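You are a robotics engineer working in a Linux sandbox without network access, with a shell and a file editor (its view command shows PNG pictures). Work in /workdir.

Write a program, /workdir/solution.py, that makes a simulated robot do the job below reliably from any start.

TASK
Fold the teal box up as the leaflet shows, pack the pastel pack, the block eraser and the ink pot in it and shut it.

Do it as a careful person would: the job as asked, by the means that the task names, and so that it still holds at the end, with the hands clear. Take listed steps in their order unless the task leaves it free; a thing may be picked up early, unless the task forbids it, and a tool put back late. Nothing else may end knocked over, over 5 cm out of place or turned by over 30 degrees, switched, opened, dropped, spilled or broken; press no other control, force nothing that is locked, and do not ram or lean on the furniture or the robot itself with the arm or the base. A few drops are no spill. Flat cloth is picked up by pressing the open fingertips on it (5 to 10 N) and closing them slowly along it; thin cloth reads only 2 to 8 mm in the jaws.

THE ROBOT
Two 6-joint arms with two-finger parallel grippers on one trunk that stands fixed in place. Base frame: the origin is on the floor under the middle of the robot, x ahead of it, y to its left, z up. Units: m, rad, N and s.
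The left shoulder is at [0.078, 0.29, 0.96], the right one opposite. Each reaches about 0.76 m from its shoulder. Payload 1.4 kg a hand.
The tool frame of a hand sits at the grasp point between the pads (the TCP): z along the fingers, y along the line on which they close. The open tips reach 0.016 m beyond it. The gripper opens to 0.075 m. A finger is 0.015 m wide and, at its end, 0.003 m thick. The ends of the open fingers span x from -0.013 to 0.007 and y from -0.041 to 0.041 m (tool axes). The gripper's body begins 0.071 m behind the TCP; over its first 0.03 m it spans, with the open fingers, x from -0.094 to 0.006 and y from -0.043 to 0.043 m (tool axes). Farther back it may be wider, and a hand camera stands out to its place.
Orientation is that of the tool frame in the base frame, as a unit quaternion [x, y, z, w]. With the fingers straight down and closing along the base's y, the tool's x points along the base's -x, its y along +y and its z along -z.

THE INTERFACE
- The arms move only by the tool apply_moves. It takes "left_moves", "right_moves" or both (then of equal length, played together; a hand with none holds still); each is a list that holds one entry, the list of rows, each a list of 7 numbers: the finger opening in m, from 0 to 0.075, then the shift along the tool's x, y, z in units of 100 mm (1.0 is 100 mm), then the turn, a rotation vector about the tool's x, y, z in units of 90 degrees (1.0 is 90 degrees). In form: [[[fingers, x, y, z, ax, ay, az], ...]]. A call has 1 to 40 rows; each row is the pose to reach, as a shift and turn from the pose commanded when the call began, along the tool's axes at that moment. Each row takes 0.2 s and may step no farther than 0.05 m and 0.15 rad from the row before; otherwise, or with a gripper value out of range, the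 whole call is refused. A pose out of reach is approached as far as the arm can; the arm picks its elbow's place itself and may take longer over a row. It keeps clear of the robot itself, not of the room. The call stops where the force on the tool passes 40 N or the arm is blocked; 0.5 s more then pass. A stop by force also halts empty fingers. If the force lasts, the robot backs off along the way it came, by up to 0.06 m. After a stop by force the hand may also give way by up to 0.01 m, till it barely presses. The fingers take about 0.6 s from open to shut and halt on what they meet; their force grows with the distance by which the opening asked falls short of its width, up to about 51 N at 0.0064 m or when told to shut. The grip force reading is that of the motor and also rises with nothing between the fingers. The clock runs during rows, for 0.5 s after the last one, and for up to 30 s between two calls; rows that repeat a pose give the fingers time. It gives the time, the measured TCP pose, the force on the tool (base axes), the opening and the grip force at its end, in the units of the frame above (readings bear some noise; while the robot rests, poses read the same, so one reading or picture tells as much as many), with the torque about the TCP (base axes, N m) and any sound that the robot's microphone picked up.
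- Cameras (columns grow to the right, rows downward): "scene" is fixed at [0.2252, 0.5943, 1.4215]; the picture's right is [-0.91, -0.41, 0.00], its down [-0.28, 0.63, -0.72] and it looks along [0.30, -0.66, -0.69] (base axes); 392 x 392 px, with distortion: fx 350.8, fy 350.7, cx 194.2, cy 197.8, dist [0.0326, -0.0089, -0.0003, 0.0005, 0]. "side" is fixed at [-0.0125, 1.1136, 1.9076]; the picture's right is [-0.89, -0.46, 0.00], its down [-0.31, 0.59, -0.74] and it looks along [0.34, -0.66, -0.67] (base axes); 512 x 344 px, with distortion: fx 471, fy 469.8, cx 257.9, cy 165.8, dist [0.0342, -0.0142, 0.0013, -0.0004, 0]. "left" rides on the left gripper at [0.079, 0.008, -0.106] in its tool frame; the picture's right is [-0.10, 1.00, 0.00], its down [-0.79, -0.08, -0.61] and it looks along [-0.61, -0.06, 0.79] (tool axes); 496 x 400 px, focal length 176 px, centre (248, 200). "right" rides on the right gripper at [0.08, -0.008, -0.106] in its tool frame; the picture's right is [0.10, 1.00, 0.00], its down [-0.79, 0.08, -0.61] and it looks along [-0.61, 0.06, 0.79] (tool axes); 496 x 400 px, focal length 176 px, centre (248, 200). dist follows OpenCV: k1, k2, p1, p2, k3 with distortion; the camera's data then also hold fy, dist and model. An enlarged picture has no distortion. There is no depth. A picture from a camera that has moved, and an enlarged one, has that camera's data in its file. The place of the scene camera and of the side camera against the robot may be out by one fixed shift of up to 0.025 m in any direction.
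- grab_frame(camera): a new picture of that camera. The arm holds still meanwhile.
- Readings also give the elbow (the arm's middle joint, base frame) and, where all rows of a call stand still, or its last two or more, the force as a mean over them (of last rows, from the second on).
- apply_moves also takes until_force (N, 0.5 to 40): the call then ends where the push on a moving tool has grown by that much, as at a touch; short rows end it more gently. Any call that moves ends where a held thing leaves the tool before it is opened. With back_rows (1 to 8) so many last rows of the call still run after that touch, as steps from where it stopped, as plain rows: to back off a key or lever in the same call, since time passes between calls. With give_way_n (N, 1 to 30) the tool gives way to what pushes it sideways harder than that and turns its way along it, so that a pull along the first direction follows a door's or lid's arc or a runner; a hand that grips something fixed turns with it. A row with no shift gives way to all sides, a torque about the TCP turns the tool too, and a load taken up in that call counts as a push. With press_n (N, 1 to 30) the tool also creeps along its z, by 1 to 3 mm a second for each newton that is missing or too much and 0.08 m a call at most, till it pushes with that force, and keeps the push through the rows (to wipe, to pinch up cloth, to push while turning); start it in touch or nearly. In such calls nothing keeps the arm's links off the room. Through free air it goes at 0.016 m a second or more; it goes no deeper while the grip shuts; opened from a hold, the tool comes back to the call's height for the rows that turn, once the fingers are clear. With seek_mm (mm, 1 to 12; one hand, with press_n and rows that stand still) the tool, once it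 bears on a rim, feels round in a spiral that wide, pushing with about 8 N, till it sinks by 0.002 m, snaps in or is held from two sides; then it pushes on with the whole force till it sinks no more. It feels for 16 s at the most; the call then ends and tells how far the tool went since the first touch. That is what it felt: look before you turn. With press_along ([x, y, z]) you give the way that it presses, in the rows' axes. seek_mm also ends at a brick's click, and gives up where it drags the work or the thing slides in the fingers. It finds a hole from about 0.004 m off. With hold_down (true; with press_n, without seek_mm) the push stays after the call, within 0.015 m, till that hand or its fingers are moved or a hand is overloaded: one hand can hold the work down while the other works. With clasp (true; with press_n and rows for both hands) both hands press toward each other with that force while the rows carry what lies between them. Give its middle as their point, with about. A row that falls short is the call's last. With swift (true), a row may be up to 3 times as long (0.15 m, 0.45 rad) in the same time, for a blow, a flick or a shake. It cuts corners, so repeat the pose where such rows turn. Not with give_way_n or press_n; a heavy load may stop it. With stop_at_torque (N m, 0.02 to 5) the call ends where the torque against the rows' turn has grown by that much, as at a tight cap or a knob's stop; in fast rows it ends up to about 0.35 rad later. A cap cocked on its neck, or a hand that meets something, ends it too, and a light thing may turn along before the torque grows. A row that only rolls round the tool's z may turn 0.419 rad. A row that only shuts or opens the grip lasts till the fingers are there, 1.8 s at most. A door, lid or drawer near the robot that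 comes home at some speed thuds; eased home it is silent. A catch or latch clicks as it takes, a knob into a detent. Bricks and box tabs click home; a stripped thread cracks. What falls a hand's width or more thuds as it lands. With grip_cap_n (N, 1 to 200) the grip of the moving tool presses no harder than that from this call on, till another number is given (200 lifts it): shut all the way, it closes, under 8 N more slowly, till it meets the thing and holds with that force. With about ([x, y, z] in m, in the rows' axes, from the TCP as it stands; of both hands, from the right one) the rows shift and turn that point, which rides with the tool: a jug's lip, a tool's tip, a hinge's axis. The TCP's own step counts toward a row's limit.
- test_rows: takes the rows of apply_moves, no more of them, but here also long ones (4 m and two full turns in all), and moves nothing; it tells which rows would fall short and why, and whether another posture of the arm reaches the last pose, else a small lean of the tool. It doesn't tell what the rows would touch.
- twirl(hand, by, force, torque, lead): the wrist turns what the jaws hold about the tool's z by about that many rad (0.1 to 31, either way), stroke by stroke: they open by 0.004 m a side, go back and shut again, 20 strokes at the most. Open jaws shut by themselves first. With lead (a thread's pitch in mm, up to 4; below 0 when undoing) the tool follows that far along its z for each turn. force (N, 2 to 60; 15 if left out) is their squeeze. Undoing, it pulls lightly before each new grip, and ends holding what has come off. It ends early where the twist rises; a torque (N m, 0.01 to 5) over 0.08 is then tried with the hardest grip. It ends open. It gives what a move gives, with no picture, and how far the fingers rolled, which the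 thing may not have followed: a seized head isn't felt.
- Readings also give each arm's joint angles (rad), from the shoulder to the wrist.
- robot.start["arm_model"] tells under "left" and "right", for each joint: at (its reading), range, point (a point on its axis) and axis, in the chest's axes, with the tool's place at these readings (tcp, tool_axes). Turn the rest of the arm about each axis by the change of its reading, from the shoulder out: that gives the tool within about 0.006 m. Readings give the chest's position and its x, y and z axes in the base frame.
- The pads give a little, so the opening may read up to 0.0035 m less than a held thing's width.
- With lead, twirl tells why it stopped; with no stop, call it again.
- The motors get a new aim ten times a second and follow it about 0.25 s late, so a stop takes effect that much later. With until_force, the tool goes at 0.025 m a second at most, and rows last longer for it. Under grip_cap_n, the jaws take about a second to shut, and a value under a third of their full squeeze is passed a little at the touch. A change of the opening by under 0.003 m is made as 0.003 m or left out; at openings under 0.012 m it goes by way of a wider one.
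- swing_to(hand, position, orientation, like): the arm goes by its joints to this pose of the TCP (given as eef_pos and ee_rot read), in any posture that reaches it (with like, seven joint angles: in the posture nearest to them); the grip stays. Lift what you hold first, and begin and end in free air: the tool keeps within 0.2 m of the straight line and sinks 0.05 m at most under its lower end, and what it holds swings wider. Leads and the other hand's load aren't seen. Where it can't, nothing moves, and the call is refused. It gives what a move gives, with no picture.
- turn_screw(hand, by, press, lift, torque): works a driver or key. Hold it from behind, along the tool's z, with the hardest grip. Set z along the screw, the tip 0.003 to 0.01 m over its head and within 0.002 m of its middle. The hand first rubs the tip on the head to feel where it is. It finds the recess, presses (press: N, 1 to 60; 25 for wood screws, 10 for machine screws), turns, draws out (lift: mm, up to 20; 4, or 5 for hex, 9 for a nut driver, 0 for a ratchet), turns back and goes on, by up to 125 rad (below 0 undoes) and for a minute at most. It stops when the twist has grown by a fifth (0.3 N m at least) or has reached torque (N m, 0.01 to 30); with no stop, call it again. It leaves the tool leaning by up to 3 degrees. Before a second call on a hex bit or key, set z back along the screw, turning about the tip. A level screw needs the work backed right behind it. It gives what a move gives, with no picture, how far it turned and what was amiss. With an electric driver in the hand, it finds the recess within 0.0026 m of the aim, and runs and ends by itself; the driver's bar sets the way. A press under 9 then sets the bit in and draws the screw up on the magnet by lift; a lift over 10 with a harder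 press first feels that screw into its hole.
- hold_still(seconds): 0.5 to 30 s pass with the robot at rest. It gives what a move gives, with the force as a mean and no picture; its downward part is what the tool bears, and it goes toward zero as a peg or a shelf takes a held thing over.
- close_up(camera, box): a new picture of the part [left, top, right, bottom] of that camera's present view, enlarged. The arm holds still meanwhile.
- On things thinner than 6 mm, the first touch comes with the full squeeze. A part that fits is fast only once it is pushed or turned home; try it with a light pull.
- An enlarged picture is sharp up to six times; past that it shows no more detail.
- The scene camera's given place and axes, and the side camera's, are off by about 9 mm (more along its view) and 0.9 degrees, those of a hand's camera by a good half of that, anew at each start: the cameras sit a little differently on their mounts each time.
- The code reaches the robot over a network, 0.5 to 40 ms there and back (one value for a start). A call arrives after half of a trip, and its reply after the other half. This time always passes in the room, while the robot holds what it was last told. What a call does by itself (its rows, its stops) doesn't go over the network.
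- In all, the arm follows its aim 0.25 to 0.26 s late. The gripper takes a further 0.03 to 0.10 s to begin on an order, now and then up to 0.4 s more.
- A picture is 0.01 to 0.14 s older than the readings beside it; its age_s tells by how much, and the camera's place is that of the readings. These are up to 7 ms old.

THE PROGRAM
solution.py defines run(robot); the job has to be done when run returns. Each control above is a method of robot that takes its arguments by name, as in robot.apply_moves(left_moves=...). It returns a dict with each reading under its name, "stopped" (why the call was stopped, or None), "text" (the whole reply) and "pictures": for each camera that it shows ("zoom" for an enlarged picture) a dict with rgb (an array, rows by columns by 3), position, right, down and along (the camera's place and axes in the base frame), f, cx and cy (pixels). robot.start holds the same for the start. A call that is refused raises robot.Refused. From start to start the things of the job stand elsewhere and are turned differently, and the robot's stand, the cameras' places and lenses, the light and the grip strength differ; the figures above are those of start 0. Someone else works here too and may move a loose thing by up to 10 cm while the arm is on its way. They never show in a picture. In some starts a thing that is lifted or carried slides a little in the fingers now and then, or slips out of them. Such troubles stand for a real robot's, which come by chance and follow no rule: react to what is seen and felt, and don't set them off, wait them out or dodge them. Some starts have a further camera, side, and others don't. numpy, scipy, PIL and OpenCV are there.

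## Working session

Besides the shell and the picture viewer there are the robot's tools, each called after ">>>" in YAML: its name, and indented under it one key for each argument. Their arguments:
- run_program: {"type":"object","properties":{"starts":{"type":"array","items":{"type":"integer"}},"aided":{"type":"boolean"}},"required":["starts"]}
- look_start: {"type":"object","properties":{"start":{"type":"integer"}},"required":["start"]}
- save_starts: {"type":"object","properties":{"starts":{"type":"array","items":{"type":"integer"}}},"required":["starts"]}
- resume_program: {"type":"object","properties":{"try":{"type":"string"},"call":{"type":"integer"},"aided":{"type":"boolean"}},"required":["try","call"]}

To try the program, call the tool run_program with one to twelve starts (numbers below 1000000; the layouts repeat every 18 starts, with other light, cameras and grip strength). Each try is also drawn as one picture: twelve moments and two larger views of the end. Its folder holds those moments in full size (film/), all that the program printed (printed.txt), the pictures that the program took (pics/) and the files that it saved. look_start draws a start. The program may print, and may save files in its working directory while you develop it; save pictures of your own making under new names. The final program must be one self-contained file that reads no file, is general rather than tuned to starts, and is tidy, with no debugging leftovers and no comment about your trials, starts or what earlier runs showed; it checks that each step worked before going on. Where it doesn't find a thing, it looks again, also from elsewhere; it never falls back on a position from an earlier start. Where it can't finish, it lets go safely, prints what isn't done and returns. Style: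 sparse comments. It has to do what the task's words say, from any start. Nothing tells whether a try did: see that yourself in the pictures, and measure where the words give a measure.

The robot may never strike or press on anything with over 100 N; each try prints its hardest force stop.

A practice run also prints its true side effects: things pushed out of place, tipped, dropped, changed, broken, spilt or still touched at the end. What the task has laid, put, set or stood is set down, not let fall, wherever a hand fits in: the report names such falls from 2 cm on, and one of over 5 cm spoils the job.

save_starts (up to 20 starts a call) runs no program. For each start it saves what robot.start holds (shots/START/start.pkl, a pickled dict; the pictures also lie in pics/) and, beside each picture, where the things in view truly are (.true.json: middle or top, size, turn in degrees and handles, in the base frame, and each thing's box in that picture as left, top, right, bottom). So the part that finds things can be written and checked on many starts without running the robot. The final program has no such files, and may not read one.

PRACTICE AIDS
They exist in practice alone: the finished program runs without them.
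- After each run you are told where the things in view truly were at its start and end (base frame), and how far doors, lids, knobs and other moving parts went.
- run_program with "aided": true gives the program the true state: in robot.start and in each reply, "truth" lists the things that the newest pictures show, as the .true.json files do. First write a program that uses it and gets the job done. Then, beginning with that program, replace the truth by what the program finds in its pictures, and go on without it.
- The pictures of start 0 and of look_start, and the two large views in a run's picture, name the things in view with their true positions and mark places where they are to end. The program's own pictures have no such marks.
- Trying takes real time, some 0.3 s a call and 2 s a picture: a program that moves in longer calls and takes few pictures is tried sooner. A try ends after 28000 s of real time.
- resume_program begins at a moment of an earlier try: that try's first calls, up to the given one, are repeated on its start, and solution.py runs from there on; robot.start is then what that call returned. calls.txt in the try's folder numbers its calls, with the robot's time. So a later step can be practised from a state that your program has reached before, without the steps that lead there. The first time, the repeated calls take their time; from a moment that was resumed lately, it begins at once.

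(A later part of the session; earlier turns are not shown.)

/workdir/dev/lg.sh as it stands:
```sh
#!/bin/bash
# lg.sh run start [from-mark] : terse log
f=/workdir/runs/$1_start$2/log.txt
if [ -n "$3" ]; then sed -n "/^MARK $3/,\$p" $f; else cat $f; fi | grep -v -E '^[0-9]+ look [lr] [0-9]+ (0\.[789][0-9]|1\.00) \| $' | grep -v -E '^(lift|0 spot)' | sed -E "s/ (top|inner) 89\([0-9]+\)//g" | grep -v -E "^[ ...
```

```bash
cd /workdir && cat src/d_cell.py
```

```text
# ---------------------------------------------------------------- the work cell

LASTING = np.radians(vec(1.5, 2.5, 2.5, 3, 3, 3))
LOCAL = np.radians(vec(0.3, 0.5, 0.6, 1, 0.8, 0.8))
MAP_CORNER, MAP_STEP, MAP_SIZE = vec(0.1, -0.45), 0.005, (160, 210)


class Cell:
    """Both arms and the box, with a running estimate of the box's place and of the arms' reading errors."""

    def __init__(self, robot):
        self.robot, self.blank = robot, Blank()
        self.angles, self.leeway, self.unsure, self.deepest = {}, {}, {}, {}
        self.clicks = self.setbacks = 0
        # State: box x, y, z, yaw; then each arm's lasting and local joint errors.
        self.state = np.r_[0.4, 0.1, 0.74, 0, np.zeros(24)]
        self.doubt = np.diag(np.r_[0.05, 0.05, 0.005, 0.1, LASTING, LOCAL, LASTING, LOCAL] ** 2)
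        self.hands = {s: Hand(self, name.strip(), robot.start) for s, name in SIDES.items()}
        self.things = [Thing('pastel pack', (0.045, 0.075, 0.017), 'yellow', (0, -0.046)),
                       Thing('block eraser', (0.028, 0.05, 0.016), 'pink', (0.03, 0.026)),
                       Thing('ink pot', (0.032, 0.032, 0.031), 'red', (-0.017, 0.054), cap=(0.0105, 0.0185))]

    def call(self, control, **arguments):
        reply = getattr(self.robot, control)(**arguments)
        for hand in self.hands.values():
            if hand.name + '_eef_pos' in reply:
                hand.read(reply)
        self.clicks += ''.join(re.findall('heard:.*', reply['text'])).count('click')
        note(self, control, reply)  #D
        return reply

    def box(self, state=None):
        state = self.state if state is None else state
        return frame(turn(UP, np.degrees(state[3])), state[:3])

    def errors(self, hand):
        first = 4 if hand.side > 0 else 16
        return np.arange(first, first + 6), np.arange(first + 6, first + 12)

    def offset(self, hand):
        return self.state[np.array(self.errors(hand))].sum(0)

    def unsettle(self, distance, degrees):
        """The box may have moved by about this much."""
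        self.doubt[[0, 1, 3], [0, 1, 3]] += vec(distance, distance, np.radians(degrees)) ** 2

    def anchor(self, hand, q):
        """Swings a hand to these joint angles, which also makes the commanded pose known."""
        p, R, _ = hand.chain.forward(q)
        self.call('swing_to', hand=hand.name, position=p.tolist(),
                  orientation=Rotation.from_matrix(R).as_quat().tolist(), like=np.insert(q, 2, 0).tolist())
        hand.resume()
        hand.sent, hand.told, hand.adrift = frame(R, p), q, False

    def height(self):
        return max(self.blank.cloud(self.angles)[:, 2].max(), 0.06)

    def play(self, ways, **options):
        """Leads the hands through their stops, together."""
        before = {hand: dict(vars(hand)) for hand in ways}
        commands = {hand: [] for hand in ways}
        try:
            for stops in itertools.zip_longest(*ways.values(), fillvalue={}):
                count = max(hand.rows_for(stop) for hand, stop in zip(ways, stops))
                for hand, stop in zip(ways, stops):
                    commands[hand] += hand.expand(stop, count)
        except Trouble:
            for hand in ways:
                vars(hand).update(before[hand])
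            raise
        while any(commands.values()):
            splits = np.max([hand.strides(c) for hand, c in commands.items()], 0)
            for hand, c in commands.items():
                commands[hand] = [np.r_[(a + (b - a) * (i + 1) / n)[:6], b[6]]
                                  for a, b, n in zip([np.r_[hand.told, 0]] + c, c, splits) for i in range(n)]
            moves = {hand.name + '_moves': hand.rows(c[:40]) for hand, c in commands.items()}
            reply, options = self.call('apply_moves', **moves, **options), {}
            slip = re.search(r'stopped in row (\d+).*held thing left', reply['text'])
            commands = {hand: c[int(slip[1]) - 1 if slip else 40:] for hand, c in commands.items()}
            if slip:
                # Card that plays between loose fingers stops the call, and both arms then lose their lead.
                count = max(map(len, commands.values()))
                for hand in self.hands.values():
                    hand.sent, hand.told, hand.adrift = hand.tool, hand.q, True
                    commands.setdefault(hand, [hand.command(hand.gap, hand.bias, hand.push)] * count)
            elif reply['stopped'] or 'out of reach' in reply['text']:
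                for hand in self.hands.values():
                    hand.resume()
                    hand.adrift = True
                raise Trouble('a move was cut short')

    def picture(self, camera):
        return View(self.call('grab_frame', camera=camera)['pictures'][camera])

    def camera(self, hand, x=None):
        """From the box's frame to the hand camera's; x holds a box place and joint errors."""
        x = np.r_[self.state[:4], self.offset(hand)] if x is None else x
        p, R, _ = hand.chain.forward(hand.q + x[4:10])
        return np.linalg.inv(frame(R, p) @ hand.mount) @ self.box(x)

    def calibrate(self, hand, view):
        """Shifts the camera's mount so that the open fingertips lie where they show."""
        tips = np.array([[0.006, s * 0.0396, TIP] for s in SIDES])

        def shown(shift):
            return view.pixel(apply(np.linalg.inv(hand.mount), tips - shift)).ravel()

        seen, shift = [view.fingertip(guess) for guess in shown(ZERO).reshape(2, 2)], ZERO
        if any(tip is None for tip in seen):
            return False
        for _ in range(3):
            J = np.array([shown(shift + d) - shown(shift) for d in np.eye(3) * 1e-4]).T / 1e-4
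            shift = shift + np.linalg.lstsq(J, np.ravel(seen) - shown(shift), rcond=None)[0]
        if norm(shift) > 0.02:
            return False
        hand.mount = frame(np.eye(3), shift) @ hand.mount
        return True

    def match(self, hand, view, x, doubt, angles, free, reaches, hidden=()):
        """Fits box place, joint errors (x) and the free hinges (name: doubt) to the edges in a view."""
        start = np.r_[self.state[:4], self.offset(hand), [angles.get(k, 0) for k in free]]
        x, skip = np.r_[x, start[10:]], self.blank.branch(hidden)
        prior = np.diag(np.r_[np.zeros(10), [d ** -2.0 for d in free.values()]])
        prior[:10, :10] = np.linalg.inv(doubt)
        probes = np.diag(np.r_[np.full(10, 1e-5), np.full(len(free), 1e-2)])

        def model(x):
            return self.camera(hand, x), {**angles, **dict(zip(free, x[10:]))}

        def misses(x):
            T, folds = model(x)
            P = np.einsum('nij,nj->ni', (T @ self.blank.stack(folds))[owner, :3], local)
            return ((view.pixel(P) - goal) * way).sum(1)

        for reach in reaches:
            owner, local, P, across = self.blank.outline(*model(x), view.focal)
            at, way, off, usable, found = view.edges(P, across, reach)
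            usable, found = usable & ~skip[owner], found & ~skip[owner]
            owner, local, way = owner[found], np.c_[local[found], np.ones(found.sum())], way[found]
            goal, blur = at[found] + off[found, None] * way, max(0.7, reach / 4)
            for _ in range(3):
                miss = misses(x)
                J = np.array([(misses(x + d) - miss) / d.sum() for d in probes]).T
                weight = 0.3 / (blur * (1 + (miss / blur) ** 2)) ** 2
                information = J.T @ (J * weight[:, None]) + prior
                x = x - np.linalg.solve(information, J.T @ (weight * miss) + prior @ (x - start))
        hits = int((abs(misses(x)) < 1.5).sum())
        return dict(x=x[:10], angles=model(x)[1], doubt=np.linalg.inv(information), free=list(free), hits=hits,
                    share=hits / max(usable.sum(), 1))

    def agreement(self, hand, view, x, angles):
        _, _, P, across = self.blank.outline(self.camera(hand, x), angles, view.focal)
        _, _, off, usable, found = view.edges(P, across, 3)
        return (found * np.exp(-(off / 2) ** 2) - 0.35 * usable).sum()

    def fit(self, hand, view, wide=False):
        """The best reading of a view, with the unsure hinges anywhere between their bounds."""
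        lasting, local = self.errors(hand)
        posture = np.r_[hand.q * [1, 1, 1, 1, 1, 0.5], hand.push / 15]
        kept = np.exp(-0.02 - norm(posture - hand.looked_from) / 0.8)
        self.state[local] *= kept
        self.doubt[local] *= kept
        self.doubt[:, local] *= kept
        self.doubt[local, local] += (1 - kept ** 2) * LOCAL ** 2
        hand.looked_from = posture
        pick = np.eye(28)[np.r_[0:4, lasting]] + np.r_[np.zeros((4, 28)), np.eye(28)[local]]
        doubt, ranges = pick @ self.doubt @ pick.T, self.unsure
        angles = {**self.angles, **{k: np.clip(self.angles.get(k, 0), *r) for k, r in ranges.items()}}
        folded = {k: d for k, d in self.leeway.items() if k not in ranges}
        best = self.match(hand, view, pick @ self.state, doubt, angles, folded, (12, 8, 5, 3), ranges)
        step, yaws = (0.025, (0, 0.12, -0.12, 0.25, -0.25)) if wide else (0.01, (0,))
        for yaw, way in itertools.product(yaws, (ZERO, U, -U, V, -V)):
            if best['share'] > 0.85 and best['hits'] > 100:
                break
            x = pick @ self.state + np.r_[step * way, yaw, np.zeros(6)]
            other = self.match(hand, view, x, doubt, angles, folded, (24, 14, 8, 5, 3), ranges)
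            best = max(best, other, key=lambda f: f['hits'])
        pairs = [(self.blank.parent[k], k) for k in ranges if self.blank.parent[k] in ranges and len(ranges) < 4]
        for names in pairs + [(k,) for k in ranges] * min(len(ranges), 2):
            scans = (np.linspace(*ranges[k], int(np.ptp(ranges[k]) / (1 + 2 * len(names))) + 2) for k in names)
            best['angles'] = max(({**best['angles'], **dict(zip(names, a))} for a in itertools.product(*scans)), key=lambda a: (
                self.agreement(hand, view, best['x'], a) - 0.04 * sum(abs(a[k] - angles[k]) for k in names)))
        if ranges:
            best = self.match(hand, view, best['x'], doubt, best['angles'],
                              {**folded, **dict.fromkeys(ranges, 8)}, (5, 3, 3))
        return dict(best, pick=pick, before=doubt)

    def accept(self, fit):
        pick, before = fit['pick'], fit['before']
        gain = self.doubt @ pick.T @ np.linalg.inv(before)
        self.state = self.state + gain @ (fit['x'] - pick @ self.state)
        self.doubt = self.doubt - gain @ (before - fit['doubt'][:10, :10]) @ gain.T
        self.doubt = (self.doubt + self.doubt.T) / 2
        self.angles, self.unsure = fit['angles'], {}
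        self.leeway.update(zip(fit['free'], np.hypot(np.diag(fit['doubt'])[10:] ** 0.5, 1.5).clip(2, 8)))

    def expect(self, name, angle, low, high):
        """A hinge is about to move; the next look reads it anew."""
        self.angles[name], self.unsure[name] = angle, (low, high)

    def look(self, hand):
        view = self.picture(hand.name)
        seen(self, hand, view)  #D
        fit = self.fit(hand, view)
        if fit['share'] < 0.7:
            doubt = self.doubt.copy()
            self.unsettle(0.03, 10)
            moved = self.fit(hand, view, wide=True)
            fit, self.doubt = (moved, self.doubt) if moved['hits'] > 1.15 * fit['hits'] else (fit, doubt)
        report(self, hand, view, fit)  #D
        if fit['hits'] < 40 or fit['share'] < 0.52:
            raise Trouble('the box is not seen where it should be')
        self.accept(fit)
        return view

    def search(self, hand, view):
        """Seeks the box all over the table."""
        T = self.camera(hand) @ np.linalg.inv(self.box())
        votes = np.pad(np.where(view.teal > 0.3, 1, -1) * ~view.blocked, 1)
        places = lattice(np.arange(0.2, 0.65, 0.015), np.arange(-0.2, 0.4, 0.015), [self.state[2]])
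        points, guesses = self.blank.surface(self.angles), []
        for yaw in range(-180, 180, 6):
            at = view.pixel(apply(T, places)[:, None] + points @ (T[:3, :3] @ turn(UP, yaw)).T)
            col, row = np.clip(at + 1.5, 0, np.array(votes.shape[::-1]) - 1).astype(int).T
            score = votes[row, col].sum(0)
            guesses.append((score.max(), *places[score.argmax(), :2], yaw))
        best, fits, before = max(guesses), [], self.state[:4].copy()
        reverse = max(g for g in guesses if abs(wrap(g[3] - best[3])) > 120)
        self.unsettle(0.05, 8)
        for x, y, yaw in (*before[:2], np.degrees(before[3])), best[1:], reverse[1:]:
            self.state[[0, 1, 3]] = x, y, np.radians(yaw)
            fits.append((self.fit(hand, view), self.state[:4].copy()))
        fit, place = max(fits, key=lambda f: f[0]['hits'])
        good = fit['hits'] > 90 and fit['share'] > 0.65
        self.state[:4] = place if good else before
        if good:
            self.accept(fit)
        report(self, hand, view, fit)  #D
        return good

    def spot(self, hand, view, thing):
        """Whether a view shows the thing; its pose is noted then, in the box's frame once it lies within."""
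        match, pose = thing.seek(view, self.camera(hand) @ np.linalg.inv(self.box()), self.state[2])
        spotted(self, hand, view, thing, match, pose)  #D
        if match < 0.48:
            return False
        held = np.linalg.inv(self.box()) @ pose
        thing.packed = (abs(apply(held, thing.body) - 0.007 * U) < (0.057, 0.096, 1)).all()
        thing.pose = held if thing.packed else pose
        return True

    def lies(self, thing):
        """Its pose in the box's frame."""
        return thing.pose if thing.packed else np.linalg.inv(self.box()) @ thing.pose

    def chart(self, views):
        """Maps the table's front edge and each place's distance from the big things round the flat blank."""
        places = lattice(*map(range, MAP_SIZE), [0]) * MAP_STEP + np.r_[MAP_CORNER, self.state[2]]
        places, wood = apply(np.linalg.inv(self.box()), places).reshape(*MAP_SIZE, 3), 0
        for hand, view in views.items():
            at = view.pixel(apply(self.camera(hand), places)).astype('f4')
            wood = wood | cv2.remap(view.colour['wood'].astype('u1'), at, None, cv2.INTER_NEAREST)
        wood = cv2.morphologyEx(wood, cv2.MORPH_OPEN, np.ones((3, 3)))
        card = np.any([inside(places[..., :2], polygon) for polygon in self.blank.polygon.values()], 0)
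        free = wood | cv2.dilate(card.astype('u1'), np.ones((5, 5)))
        lane = abs(np.arange(MAP_SIZE[1]) * MAP_STEP + MAP_CORNER[1] - 0.11) < 0.25
        starts = wood.argmax(0)[lane & wood.any(0) & (wood.argmax(0) == free.argmax(0))]
        row = int(np.mean(np.percentile(starts, (15, 70)))) if len(starts) else 30
        free[:row + 5] = 1
        taken = cv2.morphologyEx(1 - free, cv2.MORPH_OPEN, np.ones((13, 13)))
        self.distance = np.subtract(*(cv2.distanceTransform(a, cv2.DIST_L2, 5) for a in (1 - taken, taken))) * MAP_STEP
        # The table's front face passes for a strip of its top.
        self.edge = MAP_CORNER[0] + row * MAP_STEP + 0.01

    def room(self, points, tall=0, but=None):
        """How far each of these base places is from other things; from the big ones by tall less."""
        room = map_coordinates(self.distance, ((points[..., :2] - MAP_CORNER) / MAP_STEP).T, order=1).T - tall
        for thing in self.things:
            if thing.pose is not None and not thing.packed and thing is not but:
                beyond = abs(apply(np.linalg.inv(thing.pose), points)) - thing.size / 2
                room = np.minimum(room, beyond[..., :2].max(-1))
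        return room
```

```bash
cd /workdir && W=170 dev/lg.sh 059 2 11 | head -90
```

```text
MARK 11 358 t733 {'LFE': 90, 'front': 89, 'LS': 89, 'top': 86, 'inner': 94, 'LBE': 86, 'back': 39, 'RFE': 90, 'RS': 89, 'LW': 88, 'RBE': 86, 'RW': 92, 'flap': 65}
berth 365,100 0.0 gain 0.057
362 look l 133 0.76 lid 4(-0) | 
365 carried l@58,106,27 e1,-1,-1 f0,0,0 g2 | box 0.370 0.091 -1 t1
367 look l 121 0.78 lid 4(-0) | box 0.367 0.092 -1 t0
plan pastel pack 6 45 31/0 75/0
373 look r 73 0.55 back 36(39) lid 3(-0) | 
373 spot r pack 0.91 -71,-214,121 err -3,-2,-1
plan pastel pack 6 45 31/0 75/0
376 took r@-70,-212,-1 e1,2,-3 f0,0,1 g45 | 
377 over r@2,-39,65 e2,7,2 f0,-1,0 g45 | 
378 look r 230 0.82 lid 4(-0) | 
383 put r@2,-44,5 e2,2,0 f0,0,0 g45 | 
387 look r 233 0.77 lid 3(-0) | 
387 spot r pack 0.90 0,-44,166 err 0,2,1
MARK 12 387 t787 {'LFE': 90, 'front': 89, 'LS': 89, 'top': 86, 'inner': 94, 'LBE': 86, 'back': 39, 'RFE': 90, 'RS': 89, 'LW': 88, 'RBE': 86, 'RW': 92, 'flap': 65}
plan block eraser 6 50 34/20 75/20
390 look r 122 0.71 lid 2(-0) | 
390 spot r eraser 0.88 158,-196,36 err -1,-1,-0
plan block eraser 6 28 -234/16 75/16
394 took r@154,-198,-1 e-4,-2,-3 f0,0,-1 g27 | 
395 over r@34,29,63 e4,3,0 f0,0,1 g26 | 
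396 look r 68 0.77 LW 90(88) lid 2(-0) flap 62(65) | 
401 put r@30,28,8 e0,2,3 f0,0,-2 g27 | 
405 look r 190 0.78 LW 90(88) lid 2(-0) | 
405 spot r eraser 0.86 31,33,163 err 1,6,-2
MARK 13 405 t821 {'LFE': 90, 'front': 89, 'LS': 89, 'top': 86, 'inner': 94, 'LBE': 86, 'back': 39, 'RFE': 90, 'RS': 89, 'LW': 88, 'RBE': 86, 'RW': 92, 'flap': 65}
plan ink pot 6 32 14/20 15/20
409 look r 69 0.84 LW 90(88) | 
409 spot r pot 0.86 221,-200,35 err -4,-4,3
plan ink pot 6 32 35/20 15/20
413 took r@220,-200,1 e-2,0,-1 f0,0,-2 g34 | 
   >> 414 stopped in row 11 (right hand): the held thing left the tool; the commanded pose is now the measured one
415 over r@-15,55,65 e2,1,2 f0,0,0 g0 | 
415 put r@-15,55,65 e2,1,2 f0,0,0 g0 | 
419 spot r pot 0.85 168,-207,3 err -3,1,-4
plan ink pot 6 32 -267/4 -30/4
425 look r 44 0.56 | 
425 spot r pot 0.90 171,-211,38 err -1,-3,31
plan ink pot 6 32 38/8 0/8
429 took r@169,-212,-1 e-2,-1,-3 f0,0,-1 g46 | 
430 over r@-28,42,64 e-2,0,1 f1,0,0 g46 | 
433 put r@-28,41,4 e-2,-1,-1 f0,0,-2 g46 | 
437 look r 84 0.66 | 
437 spot r pot 0.37 -7,258,6 err 24,266,12 TILT 90
439 look r 141 0.58 | 
439 spot r pot 0.49 134,250,25 err 165,259,31 TILT 90
439 !! pack the things: no hand reaches  | 
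444 look l 144 0.56 RBE 77(86) LBE 93(86) | 
447 look r 123 0.53 LBE 83(86) LW 90(88) flap 57(65) | 
450 look l 165 0.68 RBE 95(86) LBE 97(86) back 43(39) lid -5(-0) flap 71(65) | 
berth 373,190 0.0 gain 0.331
455 look l 87 0.49 RBE 94(86) LBE 98(86) back 42(39) lid -3(-0) flap 71(65) | 
455 !! pack the things: the box is not seen where it should be  | 
459 look l 140 0.54 RBE 93(86) LBE 96(86) back 43(39) | 
462 look r 120 0.53 RBE 73(86) LBE 81(86) LW 93(88) flap 61(65) | 
465 look l 170 0.78 RBE 92(86) LBE 94(86) back 41(39) | 
berth 355,190 0.0 gain 0.361
470 look l 109 0.68 RBE 91(86) LBE 93(86) | 
473 carried l@-3,196,25 e2,-1,-1 f0,0,1 g2 | box 0.362 0.185 0 t0
berth 355,190 0.0 gain 0.012
481 carried l@4,102,27 e0,-2,-2 f0,0,1 g2 | 
483 !! pack the things: no hand reaches  | 
487 look l 178 0.69 RBE 83(86) LBE 83(86) LW 98(88) RW 94(92) back 45(39) | 
488 !! pack the things: no hand reaches  | 
490 look l 167 0.68 RBE 82(86) LBE 81(86) LW 100(88) RW 95(92) back 46(39) | 
berth 373,190 0.0 gain 0.017
494 look l 118 0.69 LBE 83(86) LW 100(88) RW 95(92) | 
497 carried l@19,103,24 e1,0,-2 f1,0,1 g2 | box 0.376 0.187 -1 t0
499 look l 114 0.67 LBE 82(86) LW 99(87) RW 95(92) | 
499 !! pack the things: no hand reaches  | 
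503 look l 166 0.72 RBE 82(86) LW 98(87) back 44(39) | 
504 !! pack the things: no hand reaches  | 
506 look l 180 0.75 RBE 89(86) LW 96(87) back 42(39) | 
TROUBLE could not pack the things 507 
```

```bash
cd /workdir && W=150 dev/lg.sh 059 4 11 | head -70
```

```text
MARK 11 427 t893 {'RFE': 90, 'inner': 91, 'LFE': 90, 'top': 88, 'front': 89, 'RS': 90, 'LS': 89, 'RBE': 87, 'LBE': 87, 'back': 36, 'LW': 90, 'RW': 94,
berth 385,120 0.0 gain 0.228
431 look l 105 0.86 lid 3(-1) | 
434 carried l@78,125,26 e1,0,-1 f0,0,1 g2 | box 0.392 0.104 -1 t0
436 look l 104 0.83 lid 2(-1) | box 0.390 0.105 -1 t0
plan pastel pack 6 45 -22/0 0/0
441 look r 133 0.71 lid 2(-1) | 
441 spot r pack 0.92 43,-213,67 err 0,1,0
plan pastel pack 6 45 -23/0 0/0
447 took r@44,-211,-2 e1,2,-4 f-1,0,-1 g45 | 
448 over r@-8,-40,63 e1,6,0 f-1,-1,-1 g45 | 
449 look r 80 0.75 lid 2(-1) | 
452 put r@-11,-45,5 e-2,1,0 f0,0,-3 g45 | 
456 look r 91 0.66 lid 2(-1) | box 0.390 0.107 -1 t0
456 spot r pack 0.86 -7,-43,89 err 8,4,-1
MARK 12 456 t946 {'RFE': 90, 'inner': 91, 'LFE': 90, 'top': 88, 'front': 89, 'RS': 90, 'LS': 89, 'RBE': 87, 'LBE': 87, 'back': 36, 'LW': 90, 'RW': 94,
plan ink pot 6 32 25/32 -255/32
459 look r 53 0.72 lid 2(-1) | 
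459 spot r pot 0.56 234,-162,59 err -1,-3,32
plan ink pot 6 32 59/40 0/40
466 took r@235,-163,4 e1,-1,2 f0,0,-3 g37 | 
467 over r@-8,57,63 e0,3,0 f0,-1,0 g37 | 
468 look r 111 0.71 LW 93(90) lid 2(-1) | 
471 put r@-10,55,8 e-2,1,3 f1,1,-3 g37 | 
475 look r 127 0.77 LW 93(90) lid 2(-1) | 
475 spot r pot 0.86 7,49,68 err 4,1,-5
MARK 13 475 t980 {'RFE': 90, 'inner': 91, 'LFE': 90, 'top': 88, 'front': 89, 'RS': 90, 'LS': 89, 'RBE': 87, 'LBE': 87, 'back': 36, 'LW': 90, 'RW': 94,
plan block eraser 3 0 -232/39 -232/39
478 look r 11 0.38 LW 93(90) lid 2(-1) | 
478 spot r eraser 0.92 323,-144,89 err 5,2,0
plan block eraser 3 0 -232/42 -232/42
483 took r@326,-142,18 e3,2,2 f0,0,-4 g0 | 
484 put r@29,-225,17 e7,0,1 f0,1,-5 g0 | 
488 look r 183 0.61 LW 94(90) | 
488 spot r eraser 0.93 26,-234,88 err 7,2,0
plan block eraser 3 0 -63/0 -63/0
492 look r 39 0.65 LW 93(90) lid 2(-1) | 
492 spot r eraser 0.92 23,-237,88 err 4,-1,0
plan block eraser 3 0 -63/0 -63/0
494 took r@25,-236,14 e2,0,-2 f0,0,-3 g0 | 
495 put r@18,-222,15 e12,-12,-1 f-1,3,-4 g0 | 
499 look r 113 0.86 LW 93(90) | 
499 spot r eraser 0.91 14,-224,87 err 1,0,0
plan block eraser 3 0 -61/0 -61/0
502 look r 80 0.76 LW 93(90) lid 3(-1) | 
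502 spot r eraser 0.89 14,-223,87 err 1,2,0
plan block eraser 3 0 -61/0 -61/0
507 took r@15,-226,12 e1,-3,-4 f0,0,-2 g0 | 
508 put r@10,-207,13 e3,-13,-3 f-1,2,-3 g0 | 
512 look r 110 0.77 LW 93(90) | 
512 spot r eraser 0.90 12,-217,84 err 2,0,0
plan block eraser 3 0 -60/0 -60/0
516 look r 87 0.74 LW 93(90) lid 2(-1) | 
516 spot r eraser 0.88 13,-215,85 err 2,1,1
plan block eraser 3 0 -60/0 -60/0
518 took r@12,-217,12 e-1,-1,-4 f0,0,-2 g0 | 
519 put r@-2,-184,14 e5,-5,-2 f-1,1,-3 g0 | 
523 look r 113 0.71 LW 93(90) | 
523 spot r eraser 0.90 5,-199,85 err 2,0,0
plan block eraser 3 0 -57/0 -57/0
526 look r 117 0.80 LW 93(90) | 
526 spot r eraser 0.88 6,-198,85 err 3,1,0
plan block eraser 3 0 -57/0 -57/0
528 took r@6,-198,12 e-1,-1,-4 f0,0,-3 g0 | 
529 put r@17,-221,12 e-6,4,-4 f1,-1,-2 g0 | 
533 look r 122 0.90 LW 93(90) back 34(36) | 
533 spot r eraser 0.91 15,-218,86 err 1,0,1
plan block eraser 3 0 -60/0 -60/0
537 look r 76 0.75 LW 93(90) lid 2(-1) | 
537 spot r eraser 0.89 16,-217,85 err 2,2,0
```

```bash
cd /workdir && W=150 dev/lg.sh 059 9 09 | grep -v -E "spot|took|over r|put r|plan (pas|blo|ink)" | head -90
```

```text
MARK 09 308 t648 {'front': 89, 'top': 84, 'inner': 95, 'LFE': 90, 'LS': 89, 'RFE': 90, 'RS': 89, 'RBE': 85, 'LBE': 85, 'RW': 90, 'LW': 89}
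berth 320,100 0.0 gain 0.026
312 look l 135 0.85 LW 92(89) RW 87(90) | 
315 carried l@10,139,26 e1,-2,-1 f0,0,1 g2 | box 0.338 0.095 0 t0
317 look l 130 0.80 LW 92(89) | 
321 look r 242 0.71 LW 91(89) | 
322 hold r@-19,-61,0 e-7,-3,-3 f1,0,-21 g0 | 
plan back (5, 56)
325 look l 130 0.97 LW 91(89) | 
328 raised l@35,97,96 e-6,0,-5 f1,0,-1 g3 | back 89 RBE 89 LBE 89 lid 4
332 look l 89 0.74 | box 0.337 0.096 1 t0 back 46 RBE 85 LBE 85 lid 1
MARK 10 332 t704 {'front': 89, 'top': 84, 'inner': 95, 'LFE': 90, 'LS': 89, 'RFE': 90, 'RS': 89, 'back': 46, 'RBE': 85, 'LBE': 85, 'RW': 90, 'LW': 89}
plan flap -25 40 120 0
337 straddled l@183,17,123 e0,2,2 f0,0,0 g66 | 
   >> 338 stopped in row 8 (left hand): the held thing left the tool; the commanded pose is now the measured one
   >> 339 stopped in row 1 (left hand): the held thing left the tool; the commanded pose is now the measured one
340 forked l@182,17,118 e-1,2,-4 f0,0,-1 g4 | box 0.334 0.094 1 t0 back 40 lid 3 flap 38
341 rolled l@183,20,95 e-10,5,-9 f1,0,0 g5 | box 0.320 0.098 0 t11 flap 57
342 rolled l@194,22,52 e-16,7,-16 f1,0,0 g4 | box 0.325 0.100 0 t27 flap 94
343 rolled l@198,22,24 e-16,7,-19 f2,-1,-1 g4 | box 0.333 0.102 0 t37 flap 116
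   >> 345 stopped in row 4 (left hand): the held thing left the tool; the commanded pose is now the measured one
348 look l 271 0.80 | box 0.346 0.093 3 t0 lid -1 flap 63
MARK 11 348 t744 {'front': 89, 'top': 84, 'inner': 95, 'LFE': 90, 'LS': 89, 'RFE': 90, 'RS': 89, 'back': 40, 'RBE': 85, 'LBE': 85, 'RW': 90, 'LW': 89,
berth 365,100 0.0 gain 0.043
355 carried l@43,104,27 e1,0,-1 f0,0,0 g2 | box 0.381 0.096 0 t0
357 look l 90 0.66 | box 0.379 0.097 0 t0
363 look r 59 0.56 | 
368 look r 161 0.55 | 
377 look r 198 0.74 flap 60(63) | 
MARK 12 377 t808 {'front': 89, 'top': 84, 'inner': 95, 'LFE': 90, 'LS': 89, 'RFE': 90, 'RS': 89, 'back': 40, 'RBE': 85, 'LBE': 85, 'RW': 90, 'LW': 89,
382 look r 38 0.60 flap 60(63) | 
385 look r 0 0.00 flap 60(63) | 
390 look r 41 0.62 flap 60(63) | 
396 look r 133 0.83 flap 60(63) | 
MARK 13 396 t852 {'front': 89, 'top': 84, 'inner': 95, 'LFE': 90, 'LS': 89, 'RFE': 90, 'RS': 89, 'back': 40, 'RBE': 85, 'LBE': 85, 'RW': 90, 'LW': 89,
399 look r 99 0.62 flap 61(63) | 
405 look r 143 0.80 flap 60(63) | 
412 look r 142 0.77 | box 0.378 0.099 0 t0
MARK 14 412 t886 {'front': 89, 'top': 84, 'inner': 95, 'LFE': 90, 'LS': 89, 'RFE': 90, 'RS': 89, 'back': 40, 'RBE': 85, 'LBE': 85, 'RW': 90, 'LW': 89,
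416 look r 97 0.66 flap 61(65) | box 0.378 0.099 -1 t0 flap 65
420 lid l@54,0,136 e-10,0,-8 f0,0,0 g0 r@-71,-28,33 e0,0,0 f0,0,0 g0 | back 33 lid -2 flap 63
421 lid l@32,-1,131 e-8,2,-7 f1,-1,0 g0 r@-71,-28,33 e0,0,0 f0,0,0 g0 | 
422 lid l@14,-7,122 e-6,0,-5 f1,0,1 g0 r@-71,-28,33 e0,0,0 f0,0,0 g0 | 
423 69 l@-22,-4,72 e-7,5,-9 f0,1,1 g0 r@-70,-27,33 e1,1,0 f0,-1,1 g0 | 
424 69 l@-19,-5,87 e-4,4,-5 f0,0,0 g0 r@-70,-27,33 e1,1,0 f0,-1,1 g0 | 
425 69 l@-21,-5,81 e-6,4,-7 f0,0,1 g0 r@-70,-27,33 e1,1,0 f0,-1,1 g0 | 
434 caged r@-31,-55,78 e-4,-5,-6 f0,0,2 g60 l@70,-40,29 e-2,0,1 f0,0,1 g0 | 
435 touch r@-30,-51,83 e-2,-1,-1 f0,0,0 g38 l@70,-40,29 e-2,0,1 f0,0,1 g0 | 
436 tucked r@-19,-56,86 e10,-6,2 f0,1,0 g25 l@54,-40,30 e-17,0,2 f0,0,0 g0 | 
437 in r@-21,-58,73 e10,-8,-2 f-1,-1,1 g25 l@54,-40,30 e-18,0,2 f0,0,0 g0 | 
438 upright r@-35,-57,61 e-4,-7,-8 f-1,-1,1 g25 l@65,-42,30 e-7,-2,2 f1,0,-1 g0 | 
439 press r@-33,-52,49 e0,-2,-1 f0,0,-1 g28 l@65,-42,30 e-6,-2,2 f1,0,-1 g0 | 
442 held r@-34,-52,49 e0,-2,-1 f0,0,-1 g28 | 
446 look l 120 0.67 back 29(34) lid 28(-2) flap 54(63) | 
450 look r 87 0.64 back 29(34) lid 28(-2) flap 54(63) | 
454 lid l@68,-6,139 e-7,-1,-3 f0,0,0 g0 r@-72,-27,32 e-1,1,-1 f0,0,0 g0 | 
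455 lid l@38,-4,134 e-5,1,-4 f1,-1,-1 g0 r@-72,-27,33 e-1,1,0 f0,0,0 g0 | 
456 lid l@15,-5,122 e-5,2,-5 f1,-1,-1 g0 r@-71,-27,33 e0,1,0 f0,0,0 g0 | 
457 69 l@-20,-5,73 e-5,4,-8 f-1,1,2 g0 r@-71,-27,33 e0,1,0 f0,0,1 g0 | 
458 69 l@-20,-5,84 e-5,3,-7 f0,0,1 g0 r@-71,-27,33 e0,1,0 f0,0,1 g0 | 
466 caged r@-30,-53,79 e-3,-3,-6 f0,-1,2 g60 l@70,-39,29 e-2,1,1 f1,0,1 g0 | 
467 touch r@-28,-51,84 e-1,-1,-1 f0,0,1 g38 l@70,-39,29 e-2,1,1 f1,0,1 g0 | 
468 tucked r@-18,-56,86 e11,-6,2 f0,0,1 g25 l@50,-37,27 e-21,3,-1 f0,0,1 g0 | 
469 in r@-21,-59,74 e11,-9,0 f-1,0,1 g25 l@50,-37,27 e-21,3,-1 f0,0,1 g0 | 
470 upright r@-38,-60,60 e-6,-10,-10 f0,0,0 g25 l@59,-38,26 e-12,2,-2 f1,0,0 g0 | 
471 press r@-34,-55,49 e-1,-5,0 f0,1,-2 g25 l@59,-38,26 e-12,2,-2 f1,0,0 g0 | 
474 held r@-35,-55,49 e-1,-5,0 f0,1,-2 g25 | 
478 look l 118 0.68 back 29(33) lid 26(-2) flap 57(63) | 
482 look r 93 0.64 back 30(33) lid 27(-2) flap 57(63) | 
486 lid l@66,-5,138 e-8,-1,-5 f0,0,1 g0 r@-71,-27,32 e0,1,-1 f0,0,1 g0 | 
487 lid l@36,-3,134 e-6,1,-4 f1,-1,-1 g0 r@-71,-27,32 e0,1,-1 f0,0,1 g0 | 
488 lid l@14,-5,122 e-6,2,-5 f2,-2,-1 g0 r@-71,-27,32 e0,1,-1 f0,0,1 g0 | 
489 69 l@-20,-4,73 e-5,4,-8 f-1,1,1 g0 r@-71,-27,32 e0,1,-1 f0,-1,1 g0 | 
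490 69 l@-21,-5,86 e-6,4,-5 f0,-1,-1 g0 r@-71,-27,32 e0,1,-1 f0,-1,1 g0 | 
498 caged r@-29,-51,79 e-2,-1,-5 f-1,-1,3 g60 l@72,-39,27 e0,1,-1 f0,0,1 g0 | 
499 touch r@-29,-52,81 e-2,-2,-3 f0,-1,1 g38 l@72,-39,27 e0,1,-1 f0,0,1 g0 | 
500 tucked r@-19,-56,86 e10,-6,2 f0,0,1 g25 l@56,-39,26 e-16,1,-2 f-1,0,1 g0 | 
501 in r@-21,-58,74 e11,-8,0 f-1,-1,1 g25 l@55,-39,26 e-16,1,-2 f-1,0,1 g0 | 
502 upright r@-34,-57,63 e-2,-7,-7 f0,0,0 g25 l@65,-40,25 e-7,0,-3 f0,1,0 g0 | 
503 press r@-32,-54,50 e2,-4,0 f0,1,-2 g28 l@65,-40,26 e-6,0,-2 f0,1,0 g0 | 
506 held r@-32,-53,50 e2,-3,0 f0,1,-1 g28 | 
510 look l 119 0.68 back 28(34) lid 27(-2) flap 54(63) | 
514 look r 97 0.65 back 29(34) lid 27(-2) flap 54(63) | 
520 lid l@66,-5,138 e-8,-1,-5 f0,0,0 g0 r@-71,-27,34 e0,1,1 f1,0,-1 g0 | 
521 lid l@36,-3,133 e-6,1,-4 f1,-1,-1 g0 r@-71,-27,34 e0,1,1 f1,0,-1 g0 | 
522 lid l@15,-6,122 e-5,2,-5 f2,-2,-1 g0 r@-71,-27,34 e0,1,1 f1,0,-1 g0 | 
523 69 l@-20,-4,73 e-5,5,-8 f-1,1,1 g0 r@-71,-27,34 e0,1,1 f1,1,-1 g0 | 
524 69 l@-21,-5,85 e-5,4,-6 f0,-1,-1 g0 r@-71,-27,34 e0,1,1 f1,1,-1 g0 | 
533 caged r@-30,-52,79 e-2,-2,-6 f0,-1,3 g60 l@73,-40,28 e1,0,0 f0,0,1 g0 | 
534 touch r@-30,-53,80 e-3,-3,-4 f0,-1,1 g38 l@73,-40,28 e1,0,0 f0,1,1 g0 | 
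```

```bash
cd /workdir && ls runs/059_start9 | grep -E "fit_(41|44|45)|film" ; grep -E "^41[0-9] " runs/059_start9/log.txt | cut -c1-200; python3 -c "
import cv2, numpy as np
ims=[cv2.imread('runs/059_start9/fit_%d.jpg'%n) for n in (416,446)]
cv2.imwrite('tmp/v.png', cv2.resize(np.hstack(ims),None,fx=0.8,fy=0.8,interpolation=cv2.INTER_AREA))"
```

```text
film
film.png
fit_412.jpg
fit_416.jpg
fit_446.jpg
fit_450.jpg
412 look r 142 0.77 top 89(84) inner 89(95) | box 0.378 0.099 0 t0
412 spot r pot 0.68 -18,41,77 err 4,1,-13
416 look r 97 0.66 top 89(84) inner 89(95) flap 61(65) | box 0.378 0.099 -1 t0 flap 65
```

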